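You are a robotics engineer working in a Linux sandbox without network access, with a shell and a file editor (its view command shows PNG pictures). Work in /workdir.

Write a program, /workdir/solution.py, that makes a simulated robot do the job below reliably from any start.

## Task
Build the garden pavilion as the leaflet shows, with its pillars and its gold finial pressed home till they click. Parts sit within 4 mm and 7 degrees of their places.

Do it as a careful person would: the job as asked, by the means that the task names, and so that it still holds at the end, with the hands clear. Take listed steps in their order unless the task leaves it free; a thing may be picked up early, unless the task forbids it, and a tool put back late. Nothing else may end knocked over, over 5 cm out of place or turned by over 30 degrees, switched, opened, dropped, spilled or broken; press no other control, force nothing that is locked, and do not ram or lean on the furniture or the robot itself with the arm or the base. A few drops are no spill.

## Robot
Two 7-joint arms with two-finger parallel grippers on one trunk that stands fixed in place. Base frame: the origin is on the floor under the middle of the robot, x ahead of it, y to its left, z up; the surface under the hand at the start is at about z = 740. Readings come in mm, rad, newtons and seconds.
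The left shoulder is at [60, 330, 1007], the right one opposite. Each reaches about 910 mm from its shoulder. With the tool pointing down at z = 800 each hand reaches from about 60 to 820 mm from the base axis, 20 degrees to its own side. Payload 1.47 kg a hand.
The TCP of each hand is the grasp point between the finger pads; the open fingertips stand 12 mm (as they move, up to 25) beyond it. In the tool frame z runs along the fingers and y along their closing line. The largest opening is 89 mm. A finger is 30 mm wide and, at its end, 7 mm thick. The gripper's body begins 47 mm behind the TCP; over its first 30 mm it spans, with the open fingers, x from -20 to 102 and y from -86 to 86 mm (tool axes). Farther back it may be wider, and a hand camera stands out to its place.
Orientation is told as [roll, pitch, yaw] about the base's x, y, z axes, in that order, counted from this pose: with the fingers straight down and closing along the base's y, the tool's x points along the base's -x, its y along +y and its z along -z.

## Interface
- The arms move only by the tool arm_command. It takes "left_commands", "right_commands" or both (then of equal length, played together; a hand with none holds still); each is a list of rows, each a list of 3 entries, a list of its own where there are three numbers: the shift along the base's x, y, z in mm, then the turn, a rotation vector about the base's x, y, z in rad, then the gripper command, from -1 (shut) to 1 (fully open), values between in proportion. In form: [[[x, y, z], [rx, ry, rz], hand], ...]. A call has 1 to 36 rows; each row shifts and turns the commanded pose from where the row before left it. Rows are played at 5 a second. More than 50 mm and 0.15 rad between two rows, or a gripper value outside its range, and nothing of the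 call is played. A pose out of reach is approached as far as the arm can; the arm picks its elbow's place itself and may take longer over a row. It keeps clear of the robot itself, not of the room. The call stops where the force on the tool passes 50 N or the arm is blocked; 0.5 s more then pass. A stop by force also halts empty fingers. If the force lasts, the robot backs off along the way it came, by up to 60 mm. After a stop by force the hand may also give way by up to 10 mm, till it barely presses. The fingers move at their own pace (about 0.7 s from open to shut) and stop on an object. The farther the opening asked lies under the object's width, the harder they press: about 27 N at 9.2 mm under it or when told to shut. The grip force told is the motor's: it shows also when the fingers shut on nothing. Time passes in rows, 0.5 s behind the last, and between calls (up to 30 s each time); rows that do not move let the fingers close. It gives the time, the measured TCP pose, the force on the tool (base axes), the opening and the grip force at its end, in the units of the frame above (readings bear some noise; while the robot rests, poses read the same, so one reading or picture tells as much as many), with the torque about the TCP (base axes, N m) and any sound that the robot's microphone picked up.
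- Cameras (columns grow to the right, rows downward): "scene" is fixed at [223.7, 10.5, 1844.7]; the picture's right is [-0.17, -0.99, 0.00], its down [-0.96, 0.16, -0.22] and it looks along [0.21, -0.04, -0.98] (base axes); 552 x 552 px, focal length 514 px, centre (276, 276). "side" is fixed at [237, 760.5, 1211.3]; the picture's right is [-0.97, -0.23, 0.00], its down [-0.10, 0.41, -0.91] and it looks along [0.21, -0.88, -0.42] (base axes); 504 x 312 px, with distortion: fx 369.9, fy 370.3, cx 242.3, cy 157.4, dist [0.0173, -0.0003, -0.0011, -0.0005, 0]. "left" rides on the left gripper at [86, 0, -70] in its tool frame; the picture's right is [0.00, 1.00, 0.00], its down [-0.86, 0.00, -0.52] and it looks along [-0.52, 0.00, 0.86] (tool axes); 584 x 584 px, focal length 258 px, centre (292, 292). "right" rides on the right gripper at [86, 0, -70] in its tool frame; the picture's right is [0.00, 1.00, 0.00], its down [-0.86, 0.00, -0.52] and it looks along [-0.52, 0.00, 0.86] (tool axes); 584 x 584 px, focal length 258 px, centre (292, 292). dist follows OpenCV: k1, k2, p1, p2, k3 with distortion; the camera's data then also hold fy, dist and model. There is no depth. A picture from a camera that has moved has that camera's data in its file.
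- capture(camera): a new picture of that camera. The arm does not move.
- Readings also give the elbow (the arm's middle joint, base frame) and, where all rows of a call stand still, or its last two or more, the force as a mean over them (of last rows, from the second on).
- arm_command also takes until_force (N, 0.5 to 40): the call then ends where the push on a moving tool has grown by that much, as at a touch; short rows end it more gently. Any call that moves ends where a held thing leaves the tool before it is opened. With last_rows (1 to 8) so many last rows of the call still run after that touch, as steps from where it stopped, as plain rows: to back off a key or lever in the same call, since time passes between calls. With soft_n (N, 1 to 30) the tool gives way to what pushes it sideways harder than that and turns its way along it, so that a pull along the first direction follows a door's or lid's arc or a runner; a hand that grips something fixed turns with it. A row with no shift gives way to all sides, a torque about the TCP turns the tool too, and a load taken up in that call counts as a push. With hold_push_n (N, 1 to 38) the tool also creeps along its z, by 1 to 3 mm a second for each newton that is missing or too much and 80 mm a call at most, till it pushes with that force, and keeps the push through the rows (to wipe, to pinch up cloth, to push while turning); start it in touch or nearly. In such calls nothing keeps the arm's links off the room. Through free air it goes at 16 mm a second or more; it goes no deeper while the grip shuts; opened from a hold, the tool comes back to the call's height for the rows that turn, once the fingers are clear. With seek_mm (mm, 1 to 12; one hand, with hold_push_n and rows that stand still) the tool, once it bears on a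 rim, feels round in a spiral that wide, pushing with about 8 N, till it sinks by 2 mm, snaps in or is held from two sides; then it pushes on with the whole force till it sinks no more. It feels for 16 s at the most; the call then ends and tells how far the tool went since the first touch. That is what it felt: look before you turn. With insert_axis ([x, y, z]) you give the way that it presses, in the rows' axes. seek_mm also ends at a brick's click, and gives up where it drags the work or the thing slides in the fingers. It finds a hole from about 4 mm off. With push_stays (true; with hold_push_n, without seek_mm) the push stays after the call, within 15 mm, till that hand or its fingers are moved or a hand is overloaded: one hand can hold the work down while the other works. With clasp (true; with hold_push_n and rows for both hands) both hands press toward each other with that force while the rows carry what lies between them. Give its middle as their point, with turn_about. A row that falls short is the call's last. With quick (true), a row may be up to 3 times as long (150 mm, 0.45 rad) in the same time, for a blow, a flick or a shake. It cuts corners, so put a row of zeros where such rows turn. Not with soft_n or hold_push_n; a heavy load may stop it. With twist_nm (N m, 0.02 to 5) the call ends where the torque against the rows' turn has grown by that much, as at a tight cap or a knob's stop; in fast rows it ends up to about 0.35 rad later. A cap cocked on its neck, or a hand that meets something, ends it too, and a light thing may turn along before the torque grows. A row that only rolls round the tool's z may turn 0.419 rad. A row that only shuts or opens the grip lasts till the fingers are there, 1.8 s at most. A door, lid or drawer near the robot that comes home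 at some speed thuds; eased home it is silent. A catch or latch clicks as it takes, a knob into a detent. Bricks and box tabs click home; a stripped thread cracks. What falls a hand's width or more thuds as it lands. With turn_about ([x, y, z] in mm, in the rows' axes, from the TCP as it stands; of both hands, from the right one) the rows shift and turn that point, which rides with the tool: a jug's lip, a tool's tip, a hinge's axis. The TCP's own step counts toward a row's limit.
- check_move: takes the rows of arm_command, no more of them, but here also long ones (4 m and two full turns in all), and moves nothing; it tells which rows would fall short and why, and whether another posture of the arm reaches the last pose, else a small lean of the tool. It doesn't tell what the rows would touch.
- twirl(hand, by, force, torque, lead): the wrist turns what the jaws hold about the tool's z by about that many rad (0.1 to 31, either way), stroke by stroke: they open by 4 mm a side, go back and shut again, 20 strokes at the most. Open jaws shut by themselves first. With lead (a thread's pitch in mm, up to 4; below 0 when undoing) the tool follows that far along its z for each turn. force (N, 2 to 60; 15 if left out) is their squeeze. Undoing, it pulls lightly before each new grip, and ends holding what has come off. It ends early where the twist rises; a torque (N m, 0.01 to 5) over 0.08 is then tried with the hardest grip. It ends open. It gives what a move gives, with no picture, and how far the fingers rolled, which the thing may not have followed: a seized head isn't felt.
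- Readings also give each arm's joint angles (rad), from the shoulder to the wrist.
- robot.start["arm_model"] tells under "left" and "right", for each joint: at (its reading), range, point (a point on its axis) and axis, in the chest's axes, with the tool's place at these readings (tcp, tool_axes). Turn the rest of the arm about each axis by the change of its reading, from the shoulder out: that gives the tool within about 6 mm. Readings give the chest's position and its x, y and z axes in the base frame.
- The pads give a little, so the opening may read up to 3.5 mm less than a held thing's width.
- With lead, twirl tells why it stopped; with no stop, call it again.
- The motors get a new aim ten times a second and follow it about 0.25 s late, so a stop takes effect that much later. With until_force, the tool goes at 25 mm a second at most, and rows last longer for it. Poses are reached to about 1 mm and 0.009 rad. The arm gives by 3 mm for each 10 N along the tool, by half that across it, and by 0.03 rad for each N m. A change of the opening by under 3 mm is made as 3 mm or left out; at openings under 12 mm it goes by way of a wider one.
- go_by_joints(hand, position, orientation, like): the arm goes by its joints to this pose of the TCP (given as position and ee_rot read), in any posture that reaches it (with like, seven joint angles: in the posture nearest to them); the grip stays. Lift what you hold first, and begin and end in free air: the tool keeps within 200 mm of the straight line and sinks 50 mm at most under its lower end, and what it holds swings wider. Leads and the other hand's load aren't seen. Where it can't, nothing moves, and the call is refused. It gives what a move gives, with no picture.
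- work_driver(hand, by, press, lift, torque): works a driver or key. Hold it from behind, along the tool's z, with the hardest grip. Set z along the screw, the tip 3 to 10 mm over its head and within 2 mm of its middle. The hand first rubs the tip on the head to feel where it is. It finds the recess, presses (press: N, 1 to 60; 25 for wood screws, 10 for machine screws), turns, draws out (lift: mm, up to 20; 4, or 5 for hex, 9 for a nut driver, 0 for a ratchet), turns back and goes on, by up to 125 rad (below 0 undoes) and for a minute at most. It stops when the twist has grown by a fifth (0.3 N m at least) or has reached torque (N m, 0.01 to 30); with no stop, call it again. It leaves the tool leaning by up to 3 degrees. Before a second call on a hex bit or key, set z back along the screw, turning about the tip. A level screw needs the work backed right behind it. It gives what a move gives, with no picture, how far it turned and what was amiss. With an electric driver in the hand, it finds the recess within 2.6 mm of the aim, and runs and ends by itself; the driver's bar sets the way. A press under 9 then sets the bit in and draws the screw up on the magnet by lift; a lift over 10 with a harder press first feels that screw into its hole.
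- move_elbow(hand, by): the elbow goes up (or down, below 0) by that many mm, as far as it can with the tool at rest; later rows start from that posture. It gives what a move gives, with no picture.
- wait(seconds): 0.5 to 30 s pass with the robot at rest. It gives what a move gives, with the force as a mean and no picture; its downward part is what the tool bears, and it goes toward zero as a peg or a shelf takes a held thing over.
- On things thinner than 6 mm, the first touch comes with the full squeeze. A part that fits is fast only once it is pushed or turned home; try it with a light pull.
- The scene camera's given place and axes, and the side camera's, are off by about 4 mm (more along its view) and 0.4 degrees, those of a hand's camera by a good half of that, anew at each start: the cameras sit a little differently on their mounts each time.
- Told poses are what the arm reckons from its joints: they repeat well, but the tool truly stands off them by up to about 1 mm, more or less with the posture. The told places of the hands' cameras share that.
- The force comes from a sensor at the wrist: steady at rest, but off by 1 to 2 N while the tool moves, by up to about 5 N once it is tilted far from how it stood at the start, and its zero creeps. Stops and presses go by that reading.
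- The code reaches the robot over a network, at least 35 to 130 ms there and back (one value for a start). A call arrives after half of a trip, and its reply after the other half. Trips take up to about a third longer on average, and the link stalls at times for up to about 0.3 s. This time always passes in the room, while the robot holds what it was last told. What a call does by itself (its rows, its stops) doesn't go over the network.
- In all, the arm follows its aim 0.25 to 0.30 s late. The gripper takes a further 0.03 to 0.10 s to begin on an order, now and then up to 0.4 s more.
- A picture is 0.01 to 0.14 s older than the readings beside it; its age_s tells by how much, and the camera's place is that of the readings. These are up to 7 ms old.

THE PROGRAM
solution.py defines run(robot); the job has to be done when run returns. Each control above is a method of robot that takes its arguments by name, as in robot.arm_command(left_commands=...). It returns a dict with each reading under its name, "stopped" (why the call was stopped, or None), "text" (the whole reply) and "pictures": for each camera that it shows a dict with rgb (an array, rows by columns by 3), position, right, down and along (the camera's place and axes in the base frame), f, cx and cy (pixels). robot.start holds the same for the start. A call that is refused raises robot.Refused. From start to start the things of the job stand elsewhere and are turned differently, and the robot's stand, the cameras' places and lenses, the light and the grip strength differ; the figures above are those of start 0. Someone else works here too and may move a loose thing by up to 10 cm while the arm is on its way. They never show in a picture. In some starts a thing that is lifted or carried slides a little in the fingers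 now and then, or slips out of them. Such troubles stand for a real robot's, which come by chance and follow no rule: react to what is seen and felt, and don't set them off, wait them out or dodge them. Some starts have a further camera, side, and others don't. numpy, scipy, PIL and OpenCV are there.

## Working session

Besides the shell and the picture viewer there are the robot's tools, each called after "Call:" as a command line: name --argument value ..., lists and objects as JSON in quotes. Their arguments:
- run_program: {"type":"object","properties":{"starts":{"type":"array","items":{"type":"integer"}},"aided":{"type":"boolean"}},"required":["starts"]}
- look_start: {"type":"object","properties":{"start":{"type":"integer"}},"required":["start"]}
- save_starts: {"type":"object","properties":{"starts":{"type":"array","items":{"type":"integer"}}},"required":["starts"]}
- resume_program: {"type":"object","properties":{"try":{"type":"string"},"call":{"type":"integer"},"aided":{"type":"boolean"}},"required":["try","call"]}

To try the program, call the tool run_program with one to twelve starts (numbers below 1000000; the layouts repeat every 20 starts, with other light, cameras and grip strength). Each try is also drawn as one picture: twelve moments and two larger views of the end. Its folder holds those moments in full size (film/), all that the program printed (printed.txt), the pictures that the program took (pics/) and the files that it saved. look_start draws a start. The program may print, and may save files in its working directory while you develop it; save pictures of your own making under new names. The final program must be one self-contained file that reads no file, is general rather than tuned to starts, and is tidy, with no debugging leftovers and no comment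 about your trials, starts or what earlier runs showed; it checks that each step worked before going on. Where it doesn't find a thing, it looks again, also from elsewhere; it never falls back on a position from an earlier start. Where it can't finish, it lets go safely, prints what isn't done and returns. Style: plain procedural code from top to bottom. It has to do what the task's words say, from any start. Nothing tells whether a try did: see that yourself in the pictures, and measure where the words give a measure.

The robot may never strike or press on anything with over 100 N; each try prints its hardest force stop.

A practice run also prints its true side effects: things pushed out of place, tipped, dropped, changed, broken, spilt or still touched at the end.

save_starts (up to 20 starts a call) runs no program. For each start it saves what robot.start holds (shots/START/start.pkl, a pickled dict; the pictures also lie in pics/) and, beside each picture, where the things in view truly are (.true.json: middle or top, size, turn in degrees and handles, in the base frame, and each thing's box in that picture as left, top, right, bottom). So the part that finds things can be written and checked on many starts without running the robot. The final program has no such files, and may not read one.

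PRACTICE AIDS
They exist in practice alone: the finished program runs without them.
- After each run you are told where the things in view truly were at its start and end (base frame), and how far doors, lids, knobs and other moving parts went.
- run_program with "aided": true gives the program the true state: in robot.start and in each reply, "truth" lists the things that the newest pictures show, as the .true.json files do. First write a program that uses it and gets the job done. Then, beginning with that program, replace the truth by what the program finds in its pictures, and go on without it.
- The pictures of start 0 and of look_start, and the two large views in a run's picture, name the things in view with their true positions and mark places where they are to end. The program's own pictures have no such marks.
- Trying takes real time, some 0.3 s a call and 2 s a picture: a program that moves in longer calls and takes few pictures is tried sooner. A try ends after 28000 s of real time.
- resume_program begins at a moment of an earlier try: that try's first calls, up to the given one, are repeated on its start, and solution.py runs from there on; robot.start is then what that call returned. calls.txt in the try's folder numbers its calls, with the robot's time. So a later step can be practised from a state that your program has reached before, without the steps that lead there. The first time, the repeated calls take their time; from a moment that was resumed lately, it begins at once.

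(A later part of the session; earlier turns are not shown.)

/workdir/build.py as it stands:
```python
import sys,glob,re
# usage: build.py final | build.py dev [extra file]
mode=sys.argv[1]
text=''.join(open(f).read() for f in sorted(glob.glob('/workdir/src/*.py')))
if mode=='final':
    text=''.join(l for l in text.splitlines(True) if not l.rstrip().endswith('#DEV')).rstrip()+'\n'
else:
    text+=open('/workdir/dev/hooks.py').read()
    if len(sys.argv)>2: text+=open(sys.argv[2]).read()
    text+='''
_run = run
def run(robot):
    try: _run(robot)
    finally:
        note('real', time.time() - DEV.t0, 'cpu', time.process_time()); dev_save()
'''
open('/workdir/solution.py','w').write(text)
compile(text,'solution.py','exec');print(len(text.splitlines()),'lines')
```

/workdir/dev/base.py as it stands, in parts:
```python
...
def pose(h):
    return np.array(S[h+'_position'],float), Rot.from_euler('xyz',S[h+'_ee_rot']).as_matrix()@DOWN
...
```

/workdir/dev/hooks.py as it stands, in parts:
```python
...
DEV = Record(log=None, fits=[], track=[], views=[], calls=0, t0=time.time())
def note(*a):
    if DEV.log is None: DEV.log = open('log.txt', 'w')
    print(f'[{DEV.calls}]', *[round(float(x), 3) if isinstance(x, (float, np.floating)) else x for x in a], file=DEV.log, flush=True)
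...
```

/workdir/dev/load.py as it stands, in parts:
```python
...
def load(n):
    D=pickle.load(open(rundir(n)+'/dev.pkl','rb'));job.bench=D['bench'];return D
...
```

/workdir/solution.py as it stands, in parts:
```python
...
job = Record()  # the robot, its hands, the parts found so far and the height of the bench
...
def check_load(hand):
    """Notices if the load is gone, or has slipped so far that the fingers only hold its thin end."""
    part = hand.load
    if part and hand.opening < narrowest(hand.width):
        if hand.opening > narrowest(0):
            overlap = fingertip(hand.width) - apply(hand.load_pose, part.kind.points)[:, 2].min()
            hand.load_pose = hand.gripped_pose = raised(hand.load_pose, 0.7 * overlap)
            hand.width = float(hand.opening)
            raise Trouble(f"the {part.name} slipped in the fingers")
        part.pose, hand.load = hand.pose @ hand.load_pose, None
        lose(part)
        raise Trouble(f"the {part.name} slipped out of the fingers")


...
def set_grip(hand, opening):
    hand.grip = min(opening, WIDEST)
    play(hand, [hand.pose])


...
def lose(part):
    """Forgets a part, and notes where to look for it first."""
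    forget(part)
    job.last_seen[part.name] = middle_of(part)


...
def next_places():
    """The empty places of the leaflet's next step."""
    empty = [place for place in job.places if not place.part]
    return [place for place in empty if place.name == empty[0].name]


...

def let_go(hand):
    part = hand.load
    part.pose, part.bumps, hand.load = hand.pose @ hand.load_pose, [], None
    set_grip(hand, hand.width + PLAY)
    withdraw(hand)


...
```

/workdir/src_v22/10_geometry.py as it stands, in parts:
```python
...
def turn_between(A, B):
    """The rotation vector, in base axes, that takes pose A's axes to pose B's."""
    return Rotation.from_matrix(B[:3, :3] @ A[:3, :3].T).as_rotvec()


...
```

```bash
cd /workdir && cp solution.py good_final_023.py && cat > /tmp/e.py <<'E'
from dev.ed import *
sub('40','''        part.pose, hand.load = hand.pose @ hand.load_pose, None
        lose(part)
''','''        let_go(hand)
        lose(part)
''')
E
python3 -c "exec(open('/tmp/e.py').read())"
cat > dev/x_rail.py <<'E'
DEV.rng = None; DEV.due = {}; DEV.drops = 0
_check_load, _add_part = check_load, add_part
def check_load(hand):
    part = hand.load
    if part and part.name == 'railing' and not part.strayed and DEV.drops < 3:
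        if DEV.rng is None: DEV.rng = np.random.default_rng(int(abs(job.terrace.pose[0, 3]) * 1000) + DEV.calls)
        due = DEV.due.setdefault(id(part), [part, int(DEV.rng.integers(3, 12))])
        due[1] -= 1
        if due[1] == 0:
            DEV.drops += 1
            note('NOTE dropping', (inv(job.terrace.pose) @ hand.pose @ hand.load_pose)[:3, 3].round())
            hand.load = None
            set_grip(hand, hand.width + 4); set_grip(hand, 0); hand.load = part
    _check_load(hand)
def add_part():
    if next_places()[0].name == 'capital':
        job.setbacks = 99
    else: _add_part()
E
python3 build.py dev dev/x_rail.py
```

```text
1714 lines
```

Call:
run_program --starts '[1,3,4,5,7,8,9,14]'

```text
start 1: the program ran to its end; ended at 875 s after 600 calls; force stops 0; side effects: none; picture: runs/024_start1/film.png
truly, at the start (base frame, mm): stone terrace middle [551.0, -57.0, 755.0], turned 79.0 degrees; tiny round table middle [402.0, 99.0, 760.0], turned -90.0 degrees; gold capital middle [484.0, 390.0, 746.0], turned -136.0 degrees; gold capital middle [402.0, 257.0, 752.0], turned -90.0 degrees; gold capital middle [402.0, 205.0, 752.0], turned -90.0 degrees; gold capital middle [402.0, 153.0, 752.0], turned -90.0 degrees; lattice railing middle [520.0, 318.0, 763.0], turned 0.0 degrees; lattice railing middle [520.0, 280.0, 763.0], turned 0.0 degrees; lattice railing middle [520.0, 242.0, 763.0], turned 0.0 degrees; blue beam middle [520.0, 204.0, 751.0], turned 0.0 degrees; blue beam middle [520.0, 128.0, 751.0], turned 0.0 degrees; green beam middle [520.0, 166.0, 751.0], turned 0.0 degrees; green beam middle [519.0, 90.0, 751.0], turned 0.0 degrees; large roof middle [578.0, -398.0, 778.0], turned -92.0 degrees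; window storey middle [424.0, -415.0, 761.0], turned -92.0 degrees; small roof middle [440.0, -273.0, 776.0], turned -92.0 degrees
truly, at the end (base frame, mm): stone terrace middle [555.0, -55.0, 755.0], turned 79.0 degrees; tiny round table middle [543.0, -53.0, 778.0], turned -97.0 degrees; gold capital middle [484.0, 390.0, 746.0], turned -136.0 degrees; gold capital middle [402.0, 257.0, 752.0], turned -90.0 degrees; gold capital middle [402.0, 205.0, 752.0], turned -90.0 degrees; gold capital middle [402.0, 153.0, 752.0], turned -90.0 degrees; lattice railing middle [553.0, -4.0, 781.0], turned -11.0 degrees; lattice railing middle [535.0, -102.0, 781.0], turned -11.0 degrees; lattice railing middle [494.0, -44.0, 781.0], turned -101.0 degrees; blue beam middle [520.0, 204.0, 751.0], turned 0.0 degrees; blue beam middle [520.0, 128.0, 751.0], turned 0.0 degrees; green beam middle [520.0, 166.0, 751.0], turned 0.0 degrees; green beam middle [520.0, 91.0, 751.0], turned 1.0 degrees; large roof middle [578.0, -398.0, 778.0], turned -92.0 degrees; window storey middle [424.0, -415.0, 761.0], turned -92.0 degrees; small roof middle [440.0, -273.0, 776.0], turned -92.0 degrees
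Setback: the left hand does not get to the railing's place
Setback: the railing slipped out of the fingers
Setback: the fingers met something on their way to the railing
Setback: the fingers met something on their way to the railing
Setback: the railing slipped out of the fingers
Not done: 4 x capital not built in; 2 x blue beam not built in; 2 x green beam not built in; 1 x large roof not built in; 1 x window storey not built in; 1 x small roof not built in; 1 x finial not built in

start 3: the program ran to its end; ended at 563 s after 406 calls; force stops 0; side effects: none; picture: runs/024_start3/film.png
truly, at the start (base frame, mm): stone terrace middle [446.0, -22.0, 755.0], turned -173.0 degrees; tiny round table middle [301.0, 149.0, 760.0], turned -90.0 degrees; gold capital middle [301.0, 432.0, 746.0], turned -169.0 degrees; gold capital middle [301.0, 307.0, 752.0], turned -90.0 degrees; gold capital middle [301.0, 255.0, 752.0], turned -90.0 degrees; gold capital middle [301.0, 203.0, 752.0], turned -90.0 degrees; lattice railing middle [419.0, 367.0, 763.0], turned 0.0 degrees; lattice railing middle [419.0, 329.0, 763.0], turned 0.0 degrees; lattice railing middle [419.0, 291.0, 763.0], turned 0.0 degrees; blue beam middle [419.0, 253.0, 751.0], turned 0.0 degrees; blue beam middle [419.0, 177.0, 751.0], turned 0.0 degrees; green beam middle [419.0, 215.0, 751.0], turned 0.0 degrees; green beam middle [419.0, 139.0, 751.0], turned 0.0 degrees; large roof middle [506.0, -329.0, 778.0], turned -95.0 degrees; window storey middle [340.0, -398.0, 761.0], turned -54.0 degrees; small roof middle [331.0, -228.0, 776.0], turned -90.0 degrees
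truly, at the end (base frame, mm): stone terrace middle [446.0, -22.0, 755.0], turned -173.0 degrees; tiny round table middle [448.0, -34.0, 778.0], turned -89.0 degrees; gold capital middle [301.0, 432.0, 746.0], turned -169.0 degrees; gold capital middle [301.0, 306.0, 752.0], turned -90.0 degrees; gold capital middle [301.0, 254.0, 752.0], turned -90.0 degrees; gold capital middle [301.0, 202.0, 752.0], turned -90.0 degrees; lattice railing middle [498.0, -28.0, 781.0], turned -83.0 degrees; lattice railing middle [399.0, -41.0, 781.0], turned -83.0 degrees; lattice railing middle [454.0, -84.0, 781.0], turned 7.0 degrees; blue beam middle [419.0, 253.0, 751.0], turned 0.0 degrees; blue beam middle [419.0, 177.0, 751.0], turned 0.0 degrees; green beam middle [419.0, 215.0, 751.0], turned 0.0 degrees; green beam middle [419.0, 139.0, 751.0], turned 0.0 degrees; large roof middle [506.0, -329.0, 778.0], turned -95.0 degrees; window storey middle [340.0, -398.0, 761.0], turned -54.0 degrees; small roof middle [331.0, -228.0, 776.0], turned -90.0 degrees
Setback: the railing slipped out of the fingers
Setback: the railing slipped out of the fingers
Not done: 4 x capital not built in; 2 x blue beam not built in; 2 x green beam not built in; 1 x large roof not built in; 1 x window storey not built in; 1 x small roof not built in; 1 x finial not built in

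start 4: the program ran to its end; ended at 1609 s after 880 calls; force stops 0; side effects: none; picture: runs/024_start4/film.png
truly, at the start (base frame, mm): stone terrace middle [512.0, -26.0, 755.0], turned -99.0 degrees; tiny round table middle [397.0, 150.0, 760.0], turned -90.0 degrees; gold capital middle [393.0, 429.0, 746.0], turned 100.0 degrees; gold capital middle [397.0, 308.0, 752.0], turned -90.0 degrees; gold capital middle [397.0, 256.0, 752.0], turned -90.0 degrees; gold capital middle [397.0, 204.0, 752.0], turned -90.0 degrees; lattice railing middle [515.0, 369.0, 763.0], turned 0.0 degrees; lattice railing middle [515.0, 331.0, 763.0], turned 0.0 degrees; lattice railing middle [515.0, 293.0, 763.0], turned 0.0 degrees; blue beam middle [515.0, 255.0, 751.0], turned 0.0 degrees; blue beam middle [515.0, 179.0, 751.0], turned 0.0 degrees; green beam middle [515.0, 217.0, 751.0], turned 0.0 degrees; green beam middle [515.0, 141.0, 751.0], turned 0.0 degrees; large roof middle [615.0, -375.0, 778.0], turned 10.0 degrees; window storey middle [464.0, -356.0, 761.0], turned 25.0 degrees; small roof middle [431.0, -228.0, 776.0], turned -90.0 degrees
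truly, at the end (base frame, mm): stone terrace middle [512.0, -29.0, 755.0], turned -100.0 degrees; tiny round table middle [523.0, -15.0, 777.0], turned -135.0 degrees; gold capital middle [393.0, 429.0, 746.0], turned 100.0 degrees; gold capital middle [397.0, 308.0, 752.0], turned -90.0 degrees; gold capital middle [397.0, 256.0, 752.0], turned -90.0 degrees; gold capital middle [397.0, 204.0, 752.0], turned -90.0 degrees; lattice railing middle [515.0, 369.0, 763.0], turned 0.0 degrees; lattice railing middle [572.0, -40.0, 781.0], turned -100.0 degrees; lattice railing middle [517.0, -69.0, 771.0], turned -10.0 degrees; blue beam middle [515.0, 255.0, 751.0], turned 0.0 degrees; blue beam middle [515.0, 179.0, 751.0], turned 0.0 degrees; green beam middle [515.0, 217.0, 751.0], turned 0.0 degrees; green beam middle [515.0, 141.0, 751.0], turned 0.0 degrees; large roof middle [615.0, -375.0, 778.0], turned 10.0 degrees; window storey middle [464.0, -356.0, 761.0], turned 25.0 degrees; small roof middle [431.0, -228.0, 776.0], turned -90.0 degrees
Setback: the left camera's views of the terrace disagree
Setback: the left camera's views of the terrace disagree
Setback: the left camera's views of the terrace disagree
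Setback: the left camera's views of the terrace disagree
Setback: the left camera's views of the terrace disagree
Setback: the railing slipped out of the fingers
Setback: the railing slipped out of the fingers
Setback: the fingers cannot get at the railing
Setback: the fingers cannot get at the railing
Setback: the fingers cannot get at the railing
Setback: the fingers cannot get at the railing
Setback: the fingers cannot get at the railing
Setback: the fingers cannot get at the railing
Setback: the fingers cannot get at the railing
Setback: the fingers cannot get at the railing
Setback: the fingers cannot get at the railing
Not done: 2 x railing not built in; 4 x capital not built in; 2 x blue beam not built in; 2 x green beam not built in; 1 x large roof not built in; 1 x window storey not built in; 1 x small roof not built in; 1 x finial not built in

start 5: the program ran to its end; ended at 1046 s after 724 calls; force stops 0; side effects: none; picture: runs/024_start5/film.png
truly, at the start (base frame, mm): stone terrace middle [557.0, -156.0, 755.0], turned 89.0 degrees; tiny round table middle [397.0, 0.0, 760.0], turned -90.0 degrees; gold capital middle [479.0, 320.0, 746.0], turned 86.0 degrees; gold capital middle [397.0, 158.0, 752.0], turned -90.0 degrees; gold capital middle [397.0, 106.0, 752.0], turned -90.0 degrees; gold capital middle [397.0, 54.0, 752.0], turned -90.0 degrees; lattice railing middle [515.0, 219.0, 763.0], turned 0.0 degrees; lattice railing middle [515.0, 181.0, 763.0], turned 0.0 degrees; lattice railing middle [515.0, 143.0, 763.0], turned 0.0 degrees; blue beam middle [515.0, 105.0, 751.0], turned 0.0 degrees; blue beam middle [515.0, 29.0, 751.0], turned 0.0 degrees; green beam middle [515.0, 67.0, 751.0], turned 0.0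 degrees; green beam middle [515.0, -9.0, 751.0], turned 0.0 degrees; large roof middle [553.0, -493.0, 778.0], turned -89.0 degrees; window storey middle [392.0, -559.0, 761.0], turned 83.0 degrees; small roof middle [409.0, -375.0, 776.0], turned -89.0 degrees
truly, at the end (base frame, mm): stone terrace middle [556.0, -156.0, 755.0], turned 89.0 degrees; tiny round table middle [544.0, -156.0, 778.0], turned -117.0 degrees; gold capital middle [479.0, 320.0, 746.0], turned 86.0 degrees; gold capital middle [397.0, 160.0, 752.0], turned -90.0 degrees; gold capital middle [397.0, 108.0, 752.0], turned -90.0 degrees; gold capital middle [397.0, 56.0, 752.0], turned -90.0 degrees; lattice railing middle [544.0, -206.0, 781.0], turned -1.0 degrees; lattice railing middle [545.0, -106.0, 781.0], turned -1.0 degrees; lattice railing middle [494.0, -156.0, 781.0], turned 89.0 degrees; blue beam middle [515.0, 107.0, 751.0], turned 0.0 degrees; blue beam middle [515.0, 31.0, 751.0], turned 0.0 degrees; green beam middle [515.0, 69.0, 751.0], turned 0.0 degrees; green beam middle [515.0, -7.0, 751.0], turned 0.0 degrees; large roof middle [553.0, -493.0, 778.0], turned -89.0 degrees; window storey middle [392.0, -559.0, 761.0], turned 83.0 degrees; small roof middle [409.0, -375.0, 776.0], turned -89.0 degrees
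Setback: the railing does not go into its place
Setback: the railing slipped out of the fingers
Not done: 4 x capital not built in; 2 x blue beam not built in; 2 x green beam not built in; 1 x large roof not built in; 1 x window storey not built in; 1 x small roof not built in; 1 x finial not built in

start 7: the program ran to its end; ended at 1361 s after 867 calls; force stops 0; side effects: none; picture: runs/024_start7/film.png
truly, at the start (base frame, mm): stone terrace middle [490.0, -63.0, 755.0], turned 82.0 degrees; tiny round table middle [388.0, 98.0, 760.0], turned -90.0 degrees; gold capital middle [402.0, 412.0, 746.0], turned 162.0 degrees; gold capital middle [388.0, 256.0, 752.0], turned -90.0 degrees; gold capital middle [388.0, 204.0, 752.0], turned -90.0 degrees; gold capital middle [388.0, 152.0, 752.0], turned -90.0 degrees; lattice railing middle [506.0, 318.0, 763.0], turned 0.0 degrees; lattice railing middle [506.0, 280.0, 763.0], turned 0.0 degrees; lattice railing middle [506.0, 242.0, 763.0], turned 0.0 degrees; blue beam middle [506.0, 204.0, 751.0], turned 0.0 degrees; blue beam middle [506.0, 128.0, 751.0], turned 0.0 degrees; green beam middle [506.0, 166.0, 751.0], turned 0.0 degrees; green beam middle [506.0, 90.0, 751.0], turned 0.0 degrees; large roof middle [614.0, -422.0, 778.0], turned 91.0 degrees; window storey middle [421.0, -447.0, 761.0], turned -172.0 degrees; small roof middle [429.0, -277.0, 776.0], turned -89.0 degrees
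truly, at the end (base frame, mm): stone terrace middle [490.0, -63.0, 755.0], turned 82.0 degrees; tiny round table middle [478.0, -61.0, 778.0], turned -89.0 degrees; gold capital middle [402.0, 412.0, 746.0], turned 162.0 degrees; gold capital middle [388.0, 256.0, 752.0], turned -90.0 degrees; gold capital middle [388.0, 204.0, 752.0], turned -90.0 degrees; gold capital middle [388.0, 152.0, 752.0], turned -90.0 degrees; lattice railing middle [429.0, -53.0, 781.0], turned -98.0 degrees; lattice railing middle [485.0, -11.0, 781.0], turned 172.0 degrees; lattice railing middle [471.0, -110.0, 781.0], turned -8.0 degrees; blue beam middle [506.0, 203.0, 751.0], turned 0.0 degrees; blue beam middle [506.0, 127.0, 751.0], turned 0.0 degrees; green beam middle [506.0, 165.0, 751.0], turned 0.0 degrees; green beam middle [506.0, 89.0, 751.0], turned 0.0 degrees; large roof middle [614.0, -422.0, 778.0], turned 91.0 degrees; window storey middle [421.0, -447.0, 761.0], turned -172.0 degrees; small roof middle [429.0, -277.0, 776.0], turned -89.0 degrees
Setback: the railing slipped out of the fingers
Setback: the railing slipped out of the fingers
Setback: the railing is no longer where it was
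Setback: the railing is no longer where it was
Setback: the railing is no longer where it was
Setback: the railing is no longer where it was
Not done: 4 x capital not built in; 2 x blue beam not built in; 2 x green beam not built in; 1 x large roof not built in; 1 x window storey not built in; 1 x small roof not built in; 1 x finial not built in

start 8: the program ran to its end; ended at 840 s after 572 calls; force stops 0; side effects: none; picture: runs/024_start8/film.png
truly, at the start (base frame, mm): stone terrace middle [444.0, -23.0, 755.0], turned 105.0 degrees; tiny round table middle [340.0, 144.0, 760.0], turned -86.0 degrees; gold capital middle [345.0, 359.0, 752.0], turned -11.0 degrees; gold capital middle [329.0, 301.0, 752.0], turned -86.0 degrees; gold capital middle [333.0, 249.0, 752.0], turned -86.0 degrees; gold capital middle [336.0, 198.0, 752.0], turned -86.0 degrees; lattice railing middle [442.0, 371.0, 763.0], turned 4.0 degrees; lattice railing middle [445.0, 333.0, 763.0], turned 4.0 degrees; lattice railing middle [448.0, 295.0, 763.0], turned 4.0 degrees; blue beam middle [450.0, 257.0, 751.0], turned 4.0 degrees; blue beam middle [456.0, 181.0, 751.0], turned 4.0 degrees; green beam middle [453.0, 219.0, 751.0], turned 4.0 degrees; green beam middle [459.0, 144.0, 751.0], turned 4.0 degrees; large roof middle [517.0, -357.0, 778.0], turned -87.0 degrees; window storey middle [345.0, -370.0, 761.0], turned -15.0 degrees; small roof middle [368.0, -246.0, 776.0], turned -87.0 degrees
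truly, at the end (base frame, mm): stone terrace middle [444.0, -23.0, 755.0], turned 105.0 degrees; tiny round table middle [433.0, -26.0, 778.0], turned -100.0 degrees; gold capital middle [345.0, 359.0, 752.0], turned -11.0 degrees; gold capital middle [329.0, 301.0, 752.0], turned -86.0 degrees; gold capital middle [333.0, 249.0, 752.0], turned -86.0 degrees; gold capital middle [336.0, 197.0, 752.0], turned -86.0 degrees; lattice railing middle [445.0, -74.0, 781.0], turned 15.0 degrees; lattice railing middle [420.0, 23.0, 781.0], turned -165.0 degrees; lattice railing middle [384.0, -39.0, 781.0], turned -75.0 degrees; blue beam middle [450.0, 257.0, 751.0], turned 3.0 degrees; blue beam middle [456.0, 181.0, 751.0], turned 4.0 degrees; green beam middle [453.0, 218.0, 751.0], turned 4.0 degrees; green beam middle [459.0, 143.0, 751.0], turned 4.0 degrees; large roof middle [517.0, -357.0, 778.0], turned -87.0 degrees; window storey middle [345.0, -370.0, 761.0], turned -15.0 degrees; small roof middle [368.0, -246.0, 776.0], turned -87.0 degrees
Setback: the railing slipped out of the fingers
Setback: the railing slipped out of the fingers
Setback: the railing slipped out of the fingers
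Not done: 4 x capital not built in; 2 x blue beam not built in; 2 x green beam not built in; 1 x large roof not built in; 1 x window storey not built in; 1 x small roof not built in; 1 x finial not built in

start 9: the program ran to its end; ended at 857 s after 569 calls; force stops 0; side effects: none; picture: runs/024_start9/film.png
truly, at the start (base frame, mm): stone terrace middle [469.0, -74.0, 755.0], turned -88.0 degrees; tiny round table middle [297.0, 100.0, 760.0], turned -90.0 degrees; gold capital middle [337.0, 452.0, 746.0], turned -149.0 degrees; gold capital middle [297.0, 258.0, 752.0], turned -90.0 degrees; gold capital middle [297.0, 206.0, 752.0], turned -90.0 degrees; gold capital middle [297.0, 154.0, 752.0], turned -90.0 degrees; lattice railing middle [415.0, 319.0, 763.0], turned 0.0 degrees; lattice railing middle [415.0, 281.0, 763.0], turned 0.0 degrees; lattice railing middle [415.0, 243.0, 763.0], turned 0.0 degrees; blue beam middle [415.0, 205.0, 751.0], turned 0.0 degrees; blue beam middle [415.0, 129.0, 751.0], turned 0.0 degrees; green beam middle [415.0, 167.0, 751.0], turned 0.0 degrees; green beam middle [415.0, 91.0, 751.0], turned 0.0 degrees; large roof middle [520.0, -412.0, 778.0], turned -92.0 degrees; window storey middle [317.0, -432.0, 761.0], turned 135.0 degrees; small roof middle [331.0, -278.0, 776.0], turned -90.0 degrees
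truly, at the end (base frame, mm): stone terrace middle [469.0, -74.0, 755.0], turned -88.0 degrees; tiny round table middle [481.0, -74.0, 778.0], turned -85.0 degrees; gold capital middle [337.0, 452.0, 746.0], turned -149.0 degrees; gold capital middle [299.0, 256.0, 752.0], turned -91.0 degrees; gold capital middle [298.0, 204.0, 752.0], turned -91.0 degrees; gold capital middle [298.0, 152.0, 752.0], turned -91.0 degrees; lattice railing middle [484.0, -124.0, 781.0], turned 2.0 degrees; lattice railing middle [480.0, -24.0, 781.0], turned -178.0 degrees; lattice railing middle [532.0, -73.0, 781.0], turned -88.0 degrees; blue beam middle [416.0, 202.0, 751.0], turned -1.0 degrees; blue beam middle [416.0, 126.0, 751.0], turned -1.0 degrees; green beam middle [416.0, 164.0, 751.0], turned -1.0 degrees; green beam middle [415.0, 88.0, 751.0], turned -1.0 degrees; large roof middle [520.0, -412.0, 778.0], turned -92.0 degrees; window storey middle [317.0, -432.0, 761.0], turned 135.0 degrees; small roof middle [331.0, -278.0, 776.0], turned -90.0 degrees
Setback: the railing slipped out of the fingers
Not done: 4 x capital not built in; 2 x blue beam not built in; 2 x green beam not built in; 1 x large roof not built in; 1 x window storey not built in; 1 x small roof not built in; 1 x finial not built in

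start 14: the program ran to its end; ended at 787 s after 545 calls; force stops 0; side effects: none; picture: runs/024_start14/film.png
truly, at the start (base frame, mm): stone terrace middle [526.0, 37.0, 755.0], turned -80.0 degrees; tiny round table middle [341.0, 208.0, 760.0], turned -92.0 degrees; gold capital middle [384.0, 416.0, 752.0], turned -116.0 degrees; gold capital middle [348.0, 365.0, 752.0], turned -92.0 degrees; gold capital middle [346.0, 313.0, 752.0], turned -92.0 degrees; gold capital middle [344.0, 261.0, 752.0], turned -92.0 degrees; lattice railing middle [468.0, 422.0, 763.0], turned -2.0 degrees; lattice railing middle [467.0, 384.0, 763.0], turned -2.0 degrees; lattice railing middle [465.0, 346.0, 763.0], turned -2.0 degrees; blue beam middle [464.0, 308.0, 751.0], turned -2.0 degrees; blue beam middle [461.0, 232.0, 751.0], turned -2.0 degrees; green beam middle [462.0, 270.0, 751.0], turned -2.0 degrees; green beam middle [459.0, 194.0, 751.0], turned -2.0 degrees; large roof middle [510.0, -297.0, 778.0], turned -91.0 degrees; window storey middle [370.0, -291.0, 761.0], turned 7.0 degrees; small roof middle [370.0, -174.0, 776.0], turned -91.0 degrees
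truly, at the end (base frame, mm): stone terrace middle [526.0, 37.0, 755.0], turned -80.0 degrees; tiny round table middle [537.0, 39.0, 778.0], turned -95.0 degrees; gold capital middle [384.0, 416.0, 752.0], turned -116.0 degrees; gold capital middle [348.0, 366.0, 752.0], turned -92.0 degrees; gold capital middle [346.0, 314.0, 752.0], turned -92.0 degrees; gold capital middle [344.0, 262.0, 752.0], turned -92.0 degrees; lattice railing middle [528.0, 88.0, 781.0], turned 10.0 degrees; lattice railing middle [547.0, -10.0, 781.0], turned 10.0 degrees; lattice railing middle [587.0, 47.0, 781.0], turned -79.0 degrees; blue beam middle [464.0, 308.0, 751.0], turned -2.0 degrees; blue beam middle [460.0, 232.0, 751.0], turned -2.0 degrees; green beam middle [462.0, 270.0, 751.0], turned -2.0 degrees; green beam middle [459.0, 194.0, 751.0], turned -2.0 degrees; large roof middle [510.0, -297.0, 778.0], turned -91.0 degrees; window storey middle [370.0, -291.0, 761.0], turned 7.0 degrees; small roof middle [370.0, -174.0, 776.0], turned -91.0 degrees
Setback: the railing slipped out of the fingers
Setback: the railing slipped out of the fingers
Setback: the fingers met something on their way to the railing
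Not done: 4 x capital not built in; 2 x blue beam not built in; 2 x green beam not built in; 1 x large roof not built in; 1 x window storey not built in; 1 x small roof not built in; 1 x finial not built in
```

```bash
cd /workdir && grep -h "calibrated" runs/024_start4/log.txt | tr -s ' ' | cut -c1-130; echo; grep -h "calibrated" runs/0{1[5-9],2}*/log.txt | awk '{print $NF}' | sort -n | awk '{a[NR]=$1} END{print NR, a[1],a[int(NR/2)],a[int(NR*.9)]; for(i=NR-12;i<=NR;i++) printf "%s ",a[i]; print ""}'; python3 - <<'E'
from dev.load import *
D=load('24.4')
for k,F in enumerate(D['fits']):
    if F['group'][0][1]=='terrace' and F['doubt'][2]==3 and F['call']<150:
        print(k,F['call'],F['views'],D['views'][F['views'][0]]['hand'],round(F['share'],2),F['result'][:3,3],turn_between(F['group'][0][2],F['result'])*1000)
E
```

```text
[24] calibrated right [3.3 0.64 7.78] [ 0.73 -0.31 -0.72] [-1.65 -2. -0.29] 0.208
[52] calibrated left [1. 1.02 9. ] [-2.28 -2.7 -2.82] [-1.02 -2.21 0.34] 0.827
[81] calibrated right [ 0.06 -0.13 0.42] [ 0.3 -0.45 0.15] [-0.26 -0.7 -0.44] 0.178
[109] calibrated left [ 1.1 1.31 10.52] [ 3.42 -3.46 -0.63] [-1.12 -2.03 -0.72] 0.807
[138] calibrated right [-0.03 0.18 0.12] [ 0.96 0.39 -1.47] [-0.82 -0.09 -0.1 ] 0.124
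[166] calibrated left [ 0.95 1.44 10.58] [ 3.48 -3.63 1.23] [-1.46 -2.17 -0.77] 0.797
[195] calibrated right [0.12 0.11 0.2 ] [ 0.51 -0.52 -0.55] [-0.49 -0.43 -0.12] 0.166
[224] calibrated left [ 1.07 1.15 10.81] [ 3.01 -3.82 0.03] [-1.13 -2.07 -0.86] 0.845
[254] calibrated right [-0.1 -0.08 -0.37] [-0.61 0.31 0.96] [-0.55 0.08 0.3 ] 0.189
[282] calibrated left [ 0.86 1.48 10.91] [ 3.87 -2.98 0.1 ] [-1.27 -2.16 -1.21] 0.842
[312] calibrated right [-0.11 0.08 -0.29] [-0.17 0.23 0.4 ] [-0.32 -0.34 0.35] 0.187
[340] calibrated left [-0.28 0.56 10.22] [-1.88 3.53 -0.26] [-1.24 -2.55 -0.14] 0.2

78 0.117 0.201 0.333
0.29 0.304 0.306 0.308 0.333 0.339 0.344 0.486 0.797 0.807 0.827 0.842 0.845 
32 24 [4] right 0.89 [527.88 -31.21 745.74] [ 2.6   0.04 -5.92]
33 24 [5] right 0.86 [527.76 -25.4  747.34] [-2.95  2.48 -6.01]
34 24 [6] right 0.86 [528.85 -22.65 745.77] [-0.37  4.13 -5.39]
35 24 [7] right 0.89 [524.35 -21.22 745.96] [-3.03  1.16 -6.38]
36 24 [8] right 0.91 [521.45 -26.4  747.18] [-0.79  2.17 -6.57]
37 24 [9] right 0.94 [519.84 -28.27 745.68] [ 0.55 -0.96 -6.4 ]
51 52 [14] left 0.65 [518.25 -30.32 743.04] [ 4.07 -1.68 -3.12]
52 52 [15] left 0.87 [522.69 -30.98 749.45] [-2.89  1.05 -1.26]
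53 52 [16] left 0.88 [526.85 -34.4  748.12] [-1.02 -1.05 -1.37]
54 52 [17] left 0.87 [529.53 -29.72 747.71] [-1.73 -0.99 -2.13]
55 52 [18] left 0.86 [524.84 -26.95 749.69] [ 4.62  0.73 -1.33]
56 52 [19] left 0.88 [522.77 -23.03 747.47] [ 0.04  2.08 -2.62]
89 81 [24] right 0.88 [525.32 -26.62 739.32] [  1.76   1.12 -11.66]
90 81 [25] right 0.87 [524.66 -26.82 739.64] [ -2.04   1.76 -11.24]
91 81 [26] right 0.87 [524.88 -26.53 739.45] [ -1.1    3.21 -11.03]
92 81 [27] right 0.88 [524.87 -26.62 739.68] [ -2.     1.07 -12.66]
93 81 [28] right 0.92 [525.12 -26.81 739.58] [ -1.07   2.2  -10.68]
94 81 [29] right 0.94 [525.05 -26.37 739.33] [  0.64  -0.69 -11.47]
106 109 [34] left 0.86 [522.81 -22.77 747.86] [-0.4   3.3  -2.25]
107 109 [35] left 0.89 [524.97 -27.43 749.31] [ 1.48 -0.37 -1.51]
108 109 [36] left 0.86 [529.7  -29.45 748.02] [ 2.04 -1.1  -1.98]
109 109 [37] left 0.9 [526.25 -33.71 747.62] [-0.11 -0.28 -3.39]
110 109 [38] left 0.69 [523.19 -31.06 744.84] [ 1.68 -0.51 -0.87]
111 109 [39] left 0.9 [518.12 -30.75 747.57] [-0.83  1.54 -1.9 ]
144 138 [44] right 0.88 [525.12 -26.68 738.92] [ 0.81 -0.52  2.75]
145 138 [45] right 0.86 [524.88 -26.66 739.13] [-2.09  1.81  3.08]
146 138 [46] right 0.86 [525.15 -26.4  739.29] [-0.43  3.27  3.03]
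147 138 [47] right 0.88 [524.95 -26.73 739.3 ] [-1.49  1.79  2.24]
148 138 [48] right 0.92 [525.04 -26.43 738.96] [-0.73  2.61  2.79]
149 138 [49] right 0.95 [525.24 -26.47 739.04] [ 0.2  -0.99  3.09]
```

```bash
cd /workdir && W=420 ./odd 24 | sed -E 's/search railing \[[^]]*\]/S/g' | grep -v "camera's views" | cut -c1-380
```

```text
-- 1
[243] railing left 1.396  | h17.6 | [268] NOTE dropping [0. 50. 38.] | h13.9 | f4 h13.9 | [0. -0.2]h18.9 | [0. -0.2]f4 h14.3 | [0. -0.4]h14.1 | [0. -0.6]h14.2 | [0. 1.]h19.0 | [0. 1.]f4 h18.9 | [321] [-2.69 0.07 -19. 0. -8.5 -0.] SLID | [332] TROUBLE the left hand does not get to the railing's place | [336] TROUBLE the railing slipped out of the fingers | [344] S | [352] found 
[360] set up railing left 20.952 90.0 90.0 34 10 [399.61 -27.42 748.51] [-0. 8. -0. -0.] | [371] NOTE bump -0.204 [-1. 0.4 2.6] [0.07 0. 0.02] [0.03 -0.99 0.13] 8.898 | [372] TROUBLE the fingers met something on their way to the railing | 
[389] set up railing left 29.926 90.0 90.0 34 10 [413.81 -3.21 748.51] [-0. 7. -0. -0.] | [399] NOTE bump -0.207 [-1.4 0.4 2.6] [0.06 0.03 0.03] [0.03 -0.99 0.14] 9.596 | [400] TROUBLE the fingers met something on their way to the railing | 
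[417] set up railing right 34.551 90.0 90.0 83 10 [400.97 10.61 748.51] [-8. -0. 0. -0.] | [442] NOTE set down -6.175 | [444] S | [452] found railing 0.979 [401.75 11. 742.13] 90 NOTE | 
[460] set up railing left 35.362 0.0 0.0 83 10 [420.12 -59.69 745.76] [-30. -0. 60. 0.] | [489] NOTE set down -4.398 | [491] S | [502] found railing 0.889 [421.71 -60.5 740.2] 0 NOTE | 
[537] railing left 1.442  | [555] NOTE dropping [0. 50. 168.] | [559] TROUBLE the railing slipped out of the fingers | 
-- 14
[218] railing left 1.248  | [239] NOTE dropping [50. -1. 118.] | [243] TROUBLE the railing slipped out of the fingers | 
[251] railing left 1.213  | [265] NOTE dropping [-54. 83. 167.] | [269] TROUBLE the railing slipped out of the fingers | [277] S | [285] found railing 0.929 [463.7 142.6 743.08] 77 NOTE | 
[293] set up railing right 22.479 90.0 90.0 83 10 [361.9 109.53 749.19] [-6. -0. 7. 0.] | [309] NOTE bump 0.532 [0. -0.6 2.9] [0.07 -0.17 -0.02] [0.99 0.16 0.01] 5.517 | [310] TROUBLE the fingers met something on their way to the railing | 
[333] set up railing right 26.532 90.0 90.0 83 10 [346.96 97.78 749.19] [-13. 0. 0. -0.] | [357] NOTE set down -6.485 | [359] S | [368] found railing 0.632 [676.11 62.04 738.35] 5 NOTE | [368] found railing 0.646 [650.13 80.1 795.83] 50 NOTE | [368] found railing 0.931 [346.96 98.23 742.87] 91 NOTE | 
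[376] set up railing left 33.871 0.0 0.0 83 10 [377.15 -27.6 746.44] [-29. -0. 60. 0.] | [404] NOTE set down -6.163 | [406] S | [416] found railing 0.936 [377.21 -27.79 740.56] 1 NOTE | [416] found railing 0.65 [646.3 13.63 813.45] 96 NOTE | 
[453] railing left 1.186  | h16.7 | [480] NOTE dropping [-1. 51. 34.] | h9.2 | f4 h9.2 | [0. -0.4]h9.2 | [0. 0.6]h13.9 | [0. 0.6]f4 h9.3 | [0. 0.8]h14.2 | [0. 0.8]f4 h14.1 | h9.3 | [545] real 1409.717 cpu 104.697 | 
-- 3
[61] table left 0.083  | [63] REFUSED it found no way there; nothing moved | h0.3 | 
[250] railing left 1.245  | [264] NOTE dropping [-227. -16. 141.] | [268] TROUBLE the railing slipped out of the fingers | [277] S | [286] found railing 0.912 [404.97 188.93 745.83] 1 NOTE | 
[330] railing left 1.25  | [356] NOTE dropping [50. 0. 121.] | [360] TROUBLE the railing slipped out of the fingers | 
-- 4
[534] railing left 1.355  | [550] NOTE dropping [49. -1. 167.] | [554] TROUBLE the railing slipped out of the fingers | 
[562] railing left 1.172  | [583] NOTE dropping [0. -51. 118.] | [587] TROUBLE the railing slipped out of the fingers | [595] S | [603] found railing 0.819 [515.31 -80.08 773.72] 103 NOTE | [617] NOTE drag [-11.48 -27.72 0.] [-10.76 -26.7 0.56] [0.3 0.6 2.9] | [618] TROUBLE the fingers cannot get at the railing | [626] S | [634] found railing 0.8
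-- 5
[248] railing left 1.942  | h15.9 | [275] NOTE dropping [50. 1. 33.] | h9.6 | f4 h9.4 | [0. 0.2]h9.1 | [0. 0.4]h9.4 | [0. 0.8]h13.5 | [0. 0.8]f4 h9.0 | [0. -0.8]h13.7 | [0. -0.8]f4 h9.3 | [0. 1.]h9.4 | [0. 1.]h9.1 | [0. 1.]h9.6 | [0. 1.]h9.7 | [0. 1.]h9.6 | [0. 1.2]h9.3 | [0. 1.2]h9.5 | [0. -1.2]h9.5 | [0. 1.2]h13.6 | [0. 1.2]f4 h9.4 | [448] TROUBLE the railing does not go into
[481] railing right 1.489  | [495] NOTE dropping [44. -47. 167.] | [499] TROUBLE the railing slipped out of the fingers | [507] S | [515] found railing 0.696 [772.18 -165.9 746.85] 37 NOTE | [515] found railing 0.893 [559.27 -72.44 760.87] 90 NOTE | [515] found railing 0.656 [518.36 207.96 785.08] 90 NOTE | 
[523] set up railing left 12.803 90.0 90.0 34 10 [400.37 -91.22 747.16] [28. 0. -0. -0.] | [549] NOTE set down -4.764 | [551] S | [559] found railing 0.975 [404.45 -57.65 741.83] 90 NOTE | [559] found railing 0.697 [471.21 179.36 783.33] 87 NOTE | 
[567] set up railing right 33.909 0.0 0.0 83 10 [391.29 -234.38 744.41] [-30. 0. 60. 0.] | [597] NOTE set down -5.004 | [599] S | [610] found railing 0.966 [390.97 -234.55 739.34] 0 NOTE | 
[657] railing right 2.384  | h17.9 | [681] NOTE dropping [0. -50. 24.] | h-0.0 | 
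[689] railing right 5.585  | [699] [-2.03 0.32 6.68 1.51 -0.35 -0.19] SLID | h17.5 | h-0.0 | [724] real 1907.018 cpu 151.346 | 
-- 7
[247] railing left 1.246  | [268] NOTE dropping [50. -1. 117.] | [272] TROUBLE the railing slipped out of the fingers | 
[280] railing left 1.183  | [299] NOTE dropping [-1. 51. 121.] | [303] TROUBLE the railing slipped out of the fingers | [311] S | [319] S | [328] found railing 0.608 [417.64 -58.15 797.33] 14 NOTE | [328] S | [340] S | [349] gone railing 0.37 | [349] search railing [478.93 478
[401] set up railing right 21.09 90.0 90.0 34 10 [527.13 -539.32 748.96] [-6. 0. 22. 0.] | [405] TROUBLE the railing is no longer where it was | [415] S | [425] found railing 0.675 [893.9 -583.92 770.11] 141 NOTE | [425] found railing 0.649 [486.22 -186.2 822.71] 81 NOTE | [425] S | [436] S | [448] search raili
[543] set up railing right 29.667 90.0 90.0 83 10 [570.5 -565.96 748.96] [51. 4. -0. 0.] | [554] TROUBLE the railing is no longer where it was | [568] S | [579] S | [592] S | [603] found railing 0.642 [762.53 -576.42 743.7] 89 NOTE | [603] found railing 0.721 [711.12 -559.35 768.32] 68 NOTE | [603] found rail
[612] set up railing right 31.086 0.0 0.0 5 10 [476.2 -415.23 746.21] [-3. 46. 52. 0.] | [618] TROUBLE the railing is no longer where it was | [632] S | [642] gone railing 0.148 | [642] S | [655] found railing 0.723 [507.35 241.35 746.07] 0 NOTE | [655] S | [666] S | [675] f
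[683] set up railing right 24.671 0.0 0.0 5 10 [617.5 -94.46 746.21] [13. -6. -38. 0.] | [705] NOTE set down -6.363 | [707] S | [717] found railing 0.859 [618.61 -93.46 739.94] 0 NOTE | 
[731] set up railing right 27.339 0.0 0.0 83 10 [481.35 393.33 746.21] [-30. 2. 60. 0.] | [742] TROUBLE the railing is no longer where it was | [752] S | [764] found railing 0.739 [507.4 241.57 745.94] 0 NOTE | 
[764] railing right 3.007  | [783] [-0.23 0.31 5.48 -0.49 -0.07 0.58] SLID | h18.1 | h0.4 | 
-- 8
[244] railing left 1.3  | [271] NOTE dropping [-1. 50. 120.] | [275] TROUBLE the railing slipped out of the fingers | 
[283] railing left 1.257  | [297] NOTE dropping [-43. -246. 80.] | [301] TROUBLE the railing slipped out of the fingers | [310] S | [319] found railing 0.932 [412.07 223.7 748.71] 66 NOTE | 
[327] set up railing left 28.456 0.0 0.0 83 10 [574.66 87.72 745.97] [-6. 0. 60. 0.] | [349] NOTE set down -2.978 | [351] S | [362] found railing 0.629 [563.61 84.72 740.4] 0 NOTE | [362] S | [371] S | [382] S | [391] S | [403] search raili
[469] railing right 1.496  | [482] [9.41 1.09 0.11 0.55 -0.11 0.2] SLID | h16.6 | h5.4 | [0. -0.2]h0.3 | 
[525] railing left 1.785  | [556] NOTE dropping [49. 0. 117.] | [560] TROUBLE the railing slipped out of the fingers | [572] real 1467.235 cpu 90.839 | 
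-- 9
[265] railing left 1.241  | h17.0 | [292] NOTE dropping [1. -50. 24.] | h-0.2 | 
[300] railing left 1.234  | [315] NOTE dropping [50. 78. 194.] | [319] TROUBLE the railing slipped out of the fingers | [327] S | [335] found railing 0.683 [565.61 62.64 747.85] 90 NOTE | [335] S | [344] S | [355] S | [364] S | [375] search 
[452] set up railing right 39.204 0.0 0.0 83 10 [444.06 36.81 745.58] [52. -8. -38. 0.] | [481] NOTE set down -5.174 | [483] S | [494] found railing 0.892 [439.85 38.44 740.17] 0 NOTE | 
```

```bash
cd /workdir && for f in runs/0{1[3-9],2}*/log.txt; do grep -h "calibrated" $f | head -2 | sed -E 's/.*(right|left) \[ *[^ ]+ +[^ ]+ +([^] ]+) *\].*/\2/' | tr '\n' '/' | sed "s|^.|$(basename $(dirname $f) | sed 's/.*start//'):&|"; echo -n " "; done | tr -s ' '; echo; W=130 ./lg 24.4 595 760 | grep -E "found|drag|gone|TROUBLE"; cat dev/one.py; python3 -m dev.one 440 90 292,292 24.4:603:rail 24.4:634:rail 24.4:880:rail 2>&1 | tail -1
```

```text
0:4.8/-4.69/ 10:-0.84/0.45/ 11:0.8/-1.15/ 2:0.77/-4.08/ 3:-1.61/-5.06/ 5:0.96/2.37/ 7:-0.75/1.61/ 8:-3.96/-2.78/ 10:-0.9/0.69/ 22:-2.4/0.97/ 25:-1.85/-1.98/ 35:2.22/0.89/ 21:4.25/-0.61/ 23:0.12/0.83/ 26:0.51/-2.12/ 27:0.15/0.37/ 35:2.3/0.85/ 36:4.14/1.84/ 38:-0.43/4.85/ 40:4.7/-2.08/ 21:4.15/-0.54/ 23:-0.01/1.12/ 26:0.21/-2.06/ 27:-0.22/0.26/ 41:-1.69/-4.12/ 43:-0.45/-0.94/ 44:-1.39/1.96/ 47:-1.78/0.85/ 48:-3.02/3.93/ 49:3.87/5.24/ 10:-0.71/0.77/ 11:-0.59/-0.55/ 12:-5.11/1.39/ 13:-3.97/1.4/ 1:-0.3/0.57/ 14:-0.09/0.01/ 3:-1.38/-5.48/ 4:7.78/9./ 5:1.18/3.07/ 7:-1.18/1.38/ 8:-4.13/-2.62/ 9:-2.19/-2.16/ 
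[603] found railing 0.819 [515.31 -80.08 773.72] 103 NOTE
[617] NOTE drag [-11.48 -27.72 0.] [-10.76 -26.7 0.56] [0.3 0.6 2.9]
[618] TROUBLE the fingers cannot get at the railing
[634] found railing 0.822 [515.73 -80.17 774.02] 103 NOTE
[648] NOTE drag [-0. -30. 0.] [0.11 -30.03 0.26] [-0.3 0.7 3.3]
[649] TROUBLE the fingers cannot get at the railing
[666] found railing 0.805 [515.73 -80.49 773.95] 103 NOTE
[680] NOTE drag [-27.72 11.48 0.] [-26.02 12.45 0.65] [2.4 -1.5 1.3]
[681] TROUBLE the fingers cannot get at the railing
[697] found railing 0.881 [517.01 -46.7 765.85] 77 NOTE
[711] NOTE drag [11.48 -27.72 0.] [11.2 -25.87 0.51] [-1.6 2.1 0.4]
[712] TROUBLE the fingers cannot get at the railing
[728] found railing 0.895 [512.11 -83.45 774.25] 104 NOTE
[742] NOTE drag [-21.21 -21.21 0.] [-21.21 -20.7 0.58] [0.7 0.4 3.]
[743] TROUBLE the fingers cannot get at the railing
[759] found railing 0.865 [511.93 -83.47 774.35] 104 NOTE
# one.py size half cx,cy RUN:CALL:name[:k] ...
from dev.load import *
ims=[];size=int(sys.argv[1]);half=float(sys.argv[2]) or None;cen=tuple(map(float,sys.argv[3].split(','))) if ',' in sys.argv[3] else None;Ds={}
for a in sys.argv[4:]:
    run,c,name,*k=a.split(':');D=Ds[run]=Ds.get(run) or load(run);vi=min(range(len(D['views'])),key=lambda i:abs(D['views'][i]['call']-int(c)))
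    ks=[k for k,F in enumerate(D['fits']) if vi in F['views'] and F['group'][0][1].startswith(name.rstrip('-'))]
    if not ks: job.parts=[];ims.append(draw(view(D,vi),[],size,half,cen));continue
    F,g,V=refit_setup(D,ks[int(k[0]) if k else 0]);g=moved(g,F['result']);ims.append(draw(V[F['views'].index(vi)],g,size,half,cen,gam=.7,col=None if name.endswith('-') else (0,255,255)))
save(ims,max(1,min(len(ims),1300//size)))
```

```bash
cd /workdir && python3 -m dev.one 430 75 - 24.4:597:rail-:-1 24.4:599:rail-:-1 24.4:601:rail-:-1 24.4:603:rail-:-1 24.4:695:rail-:-1 24.4:697:rail-:-1
```

```text
(no output)
```

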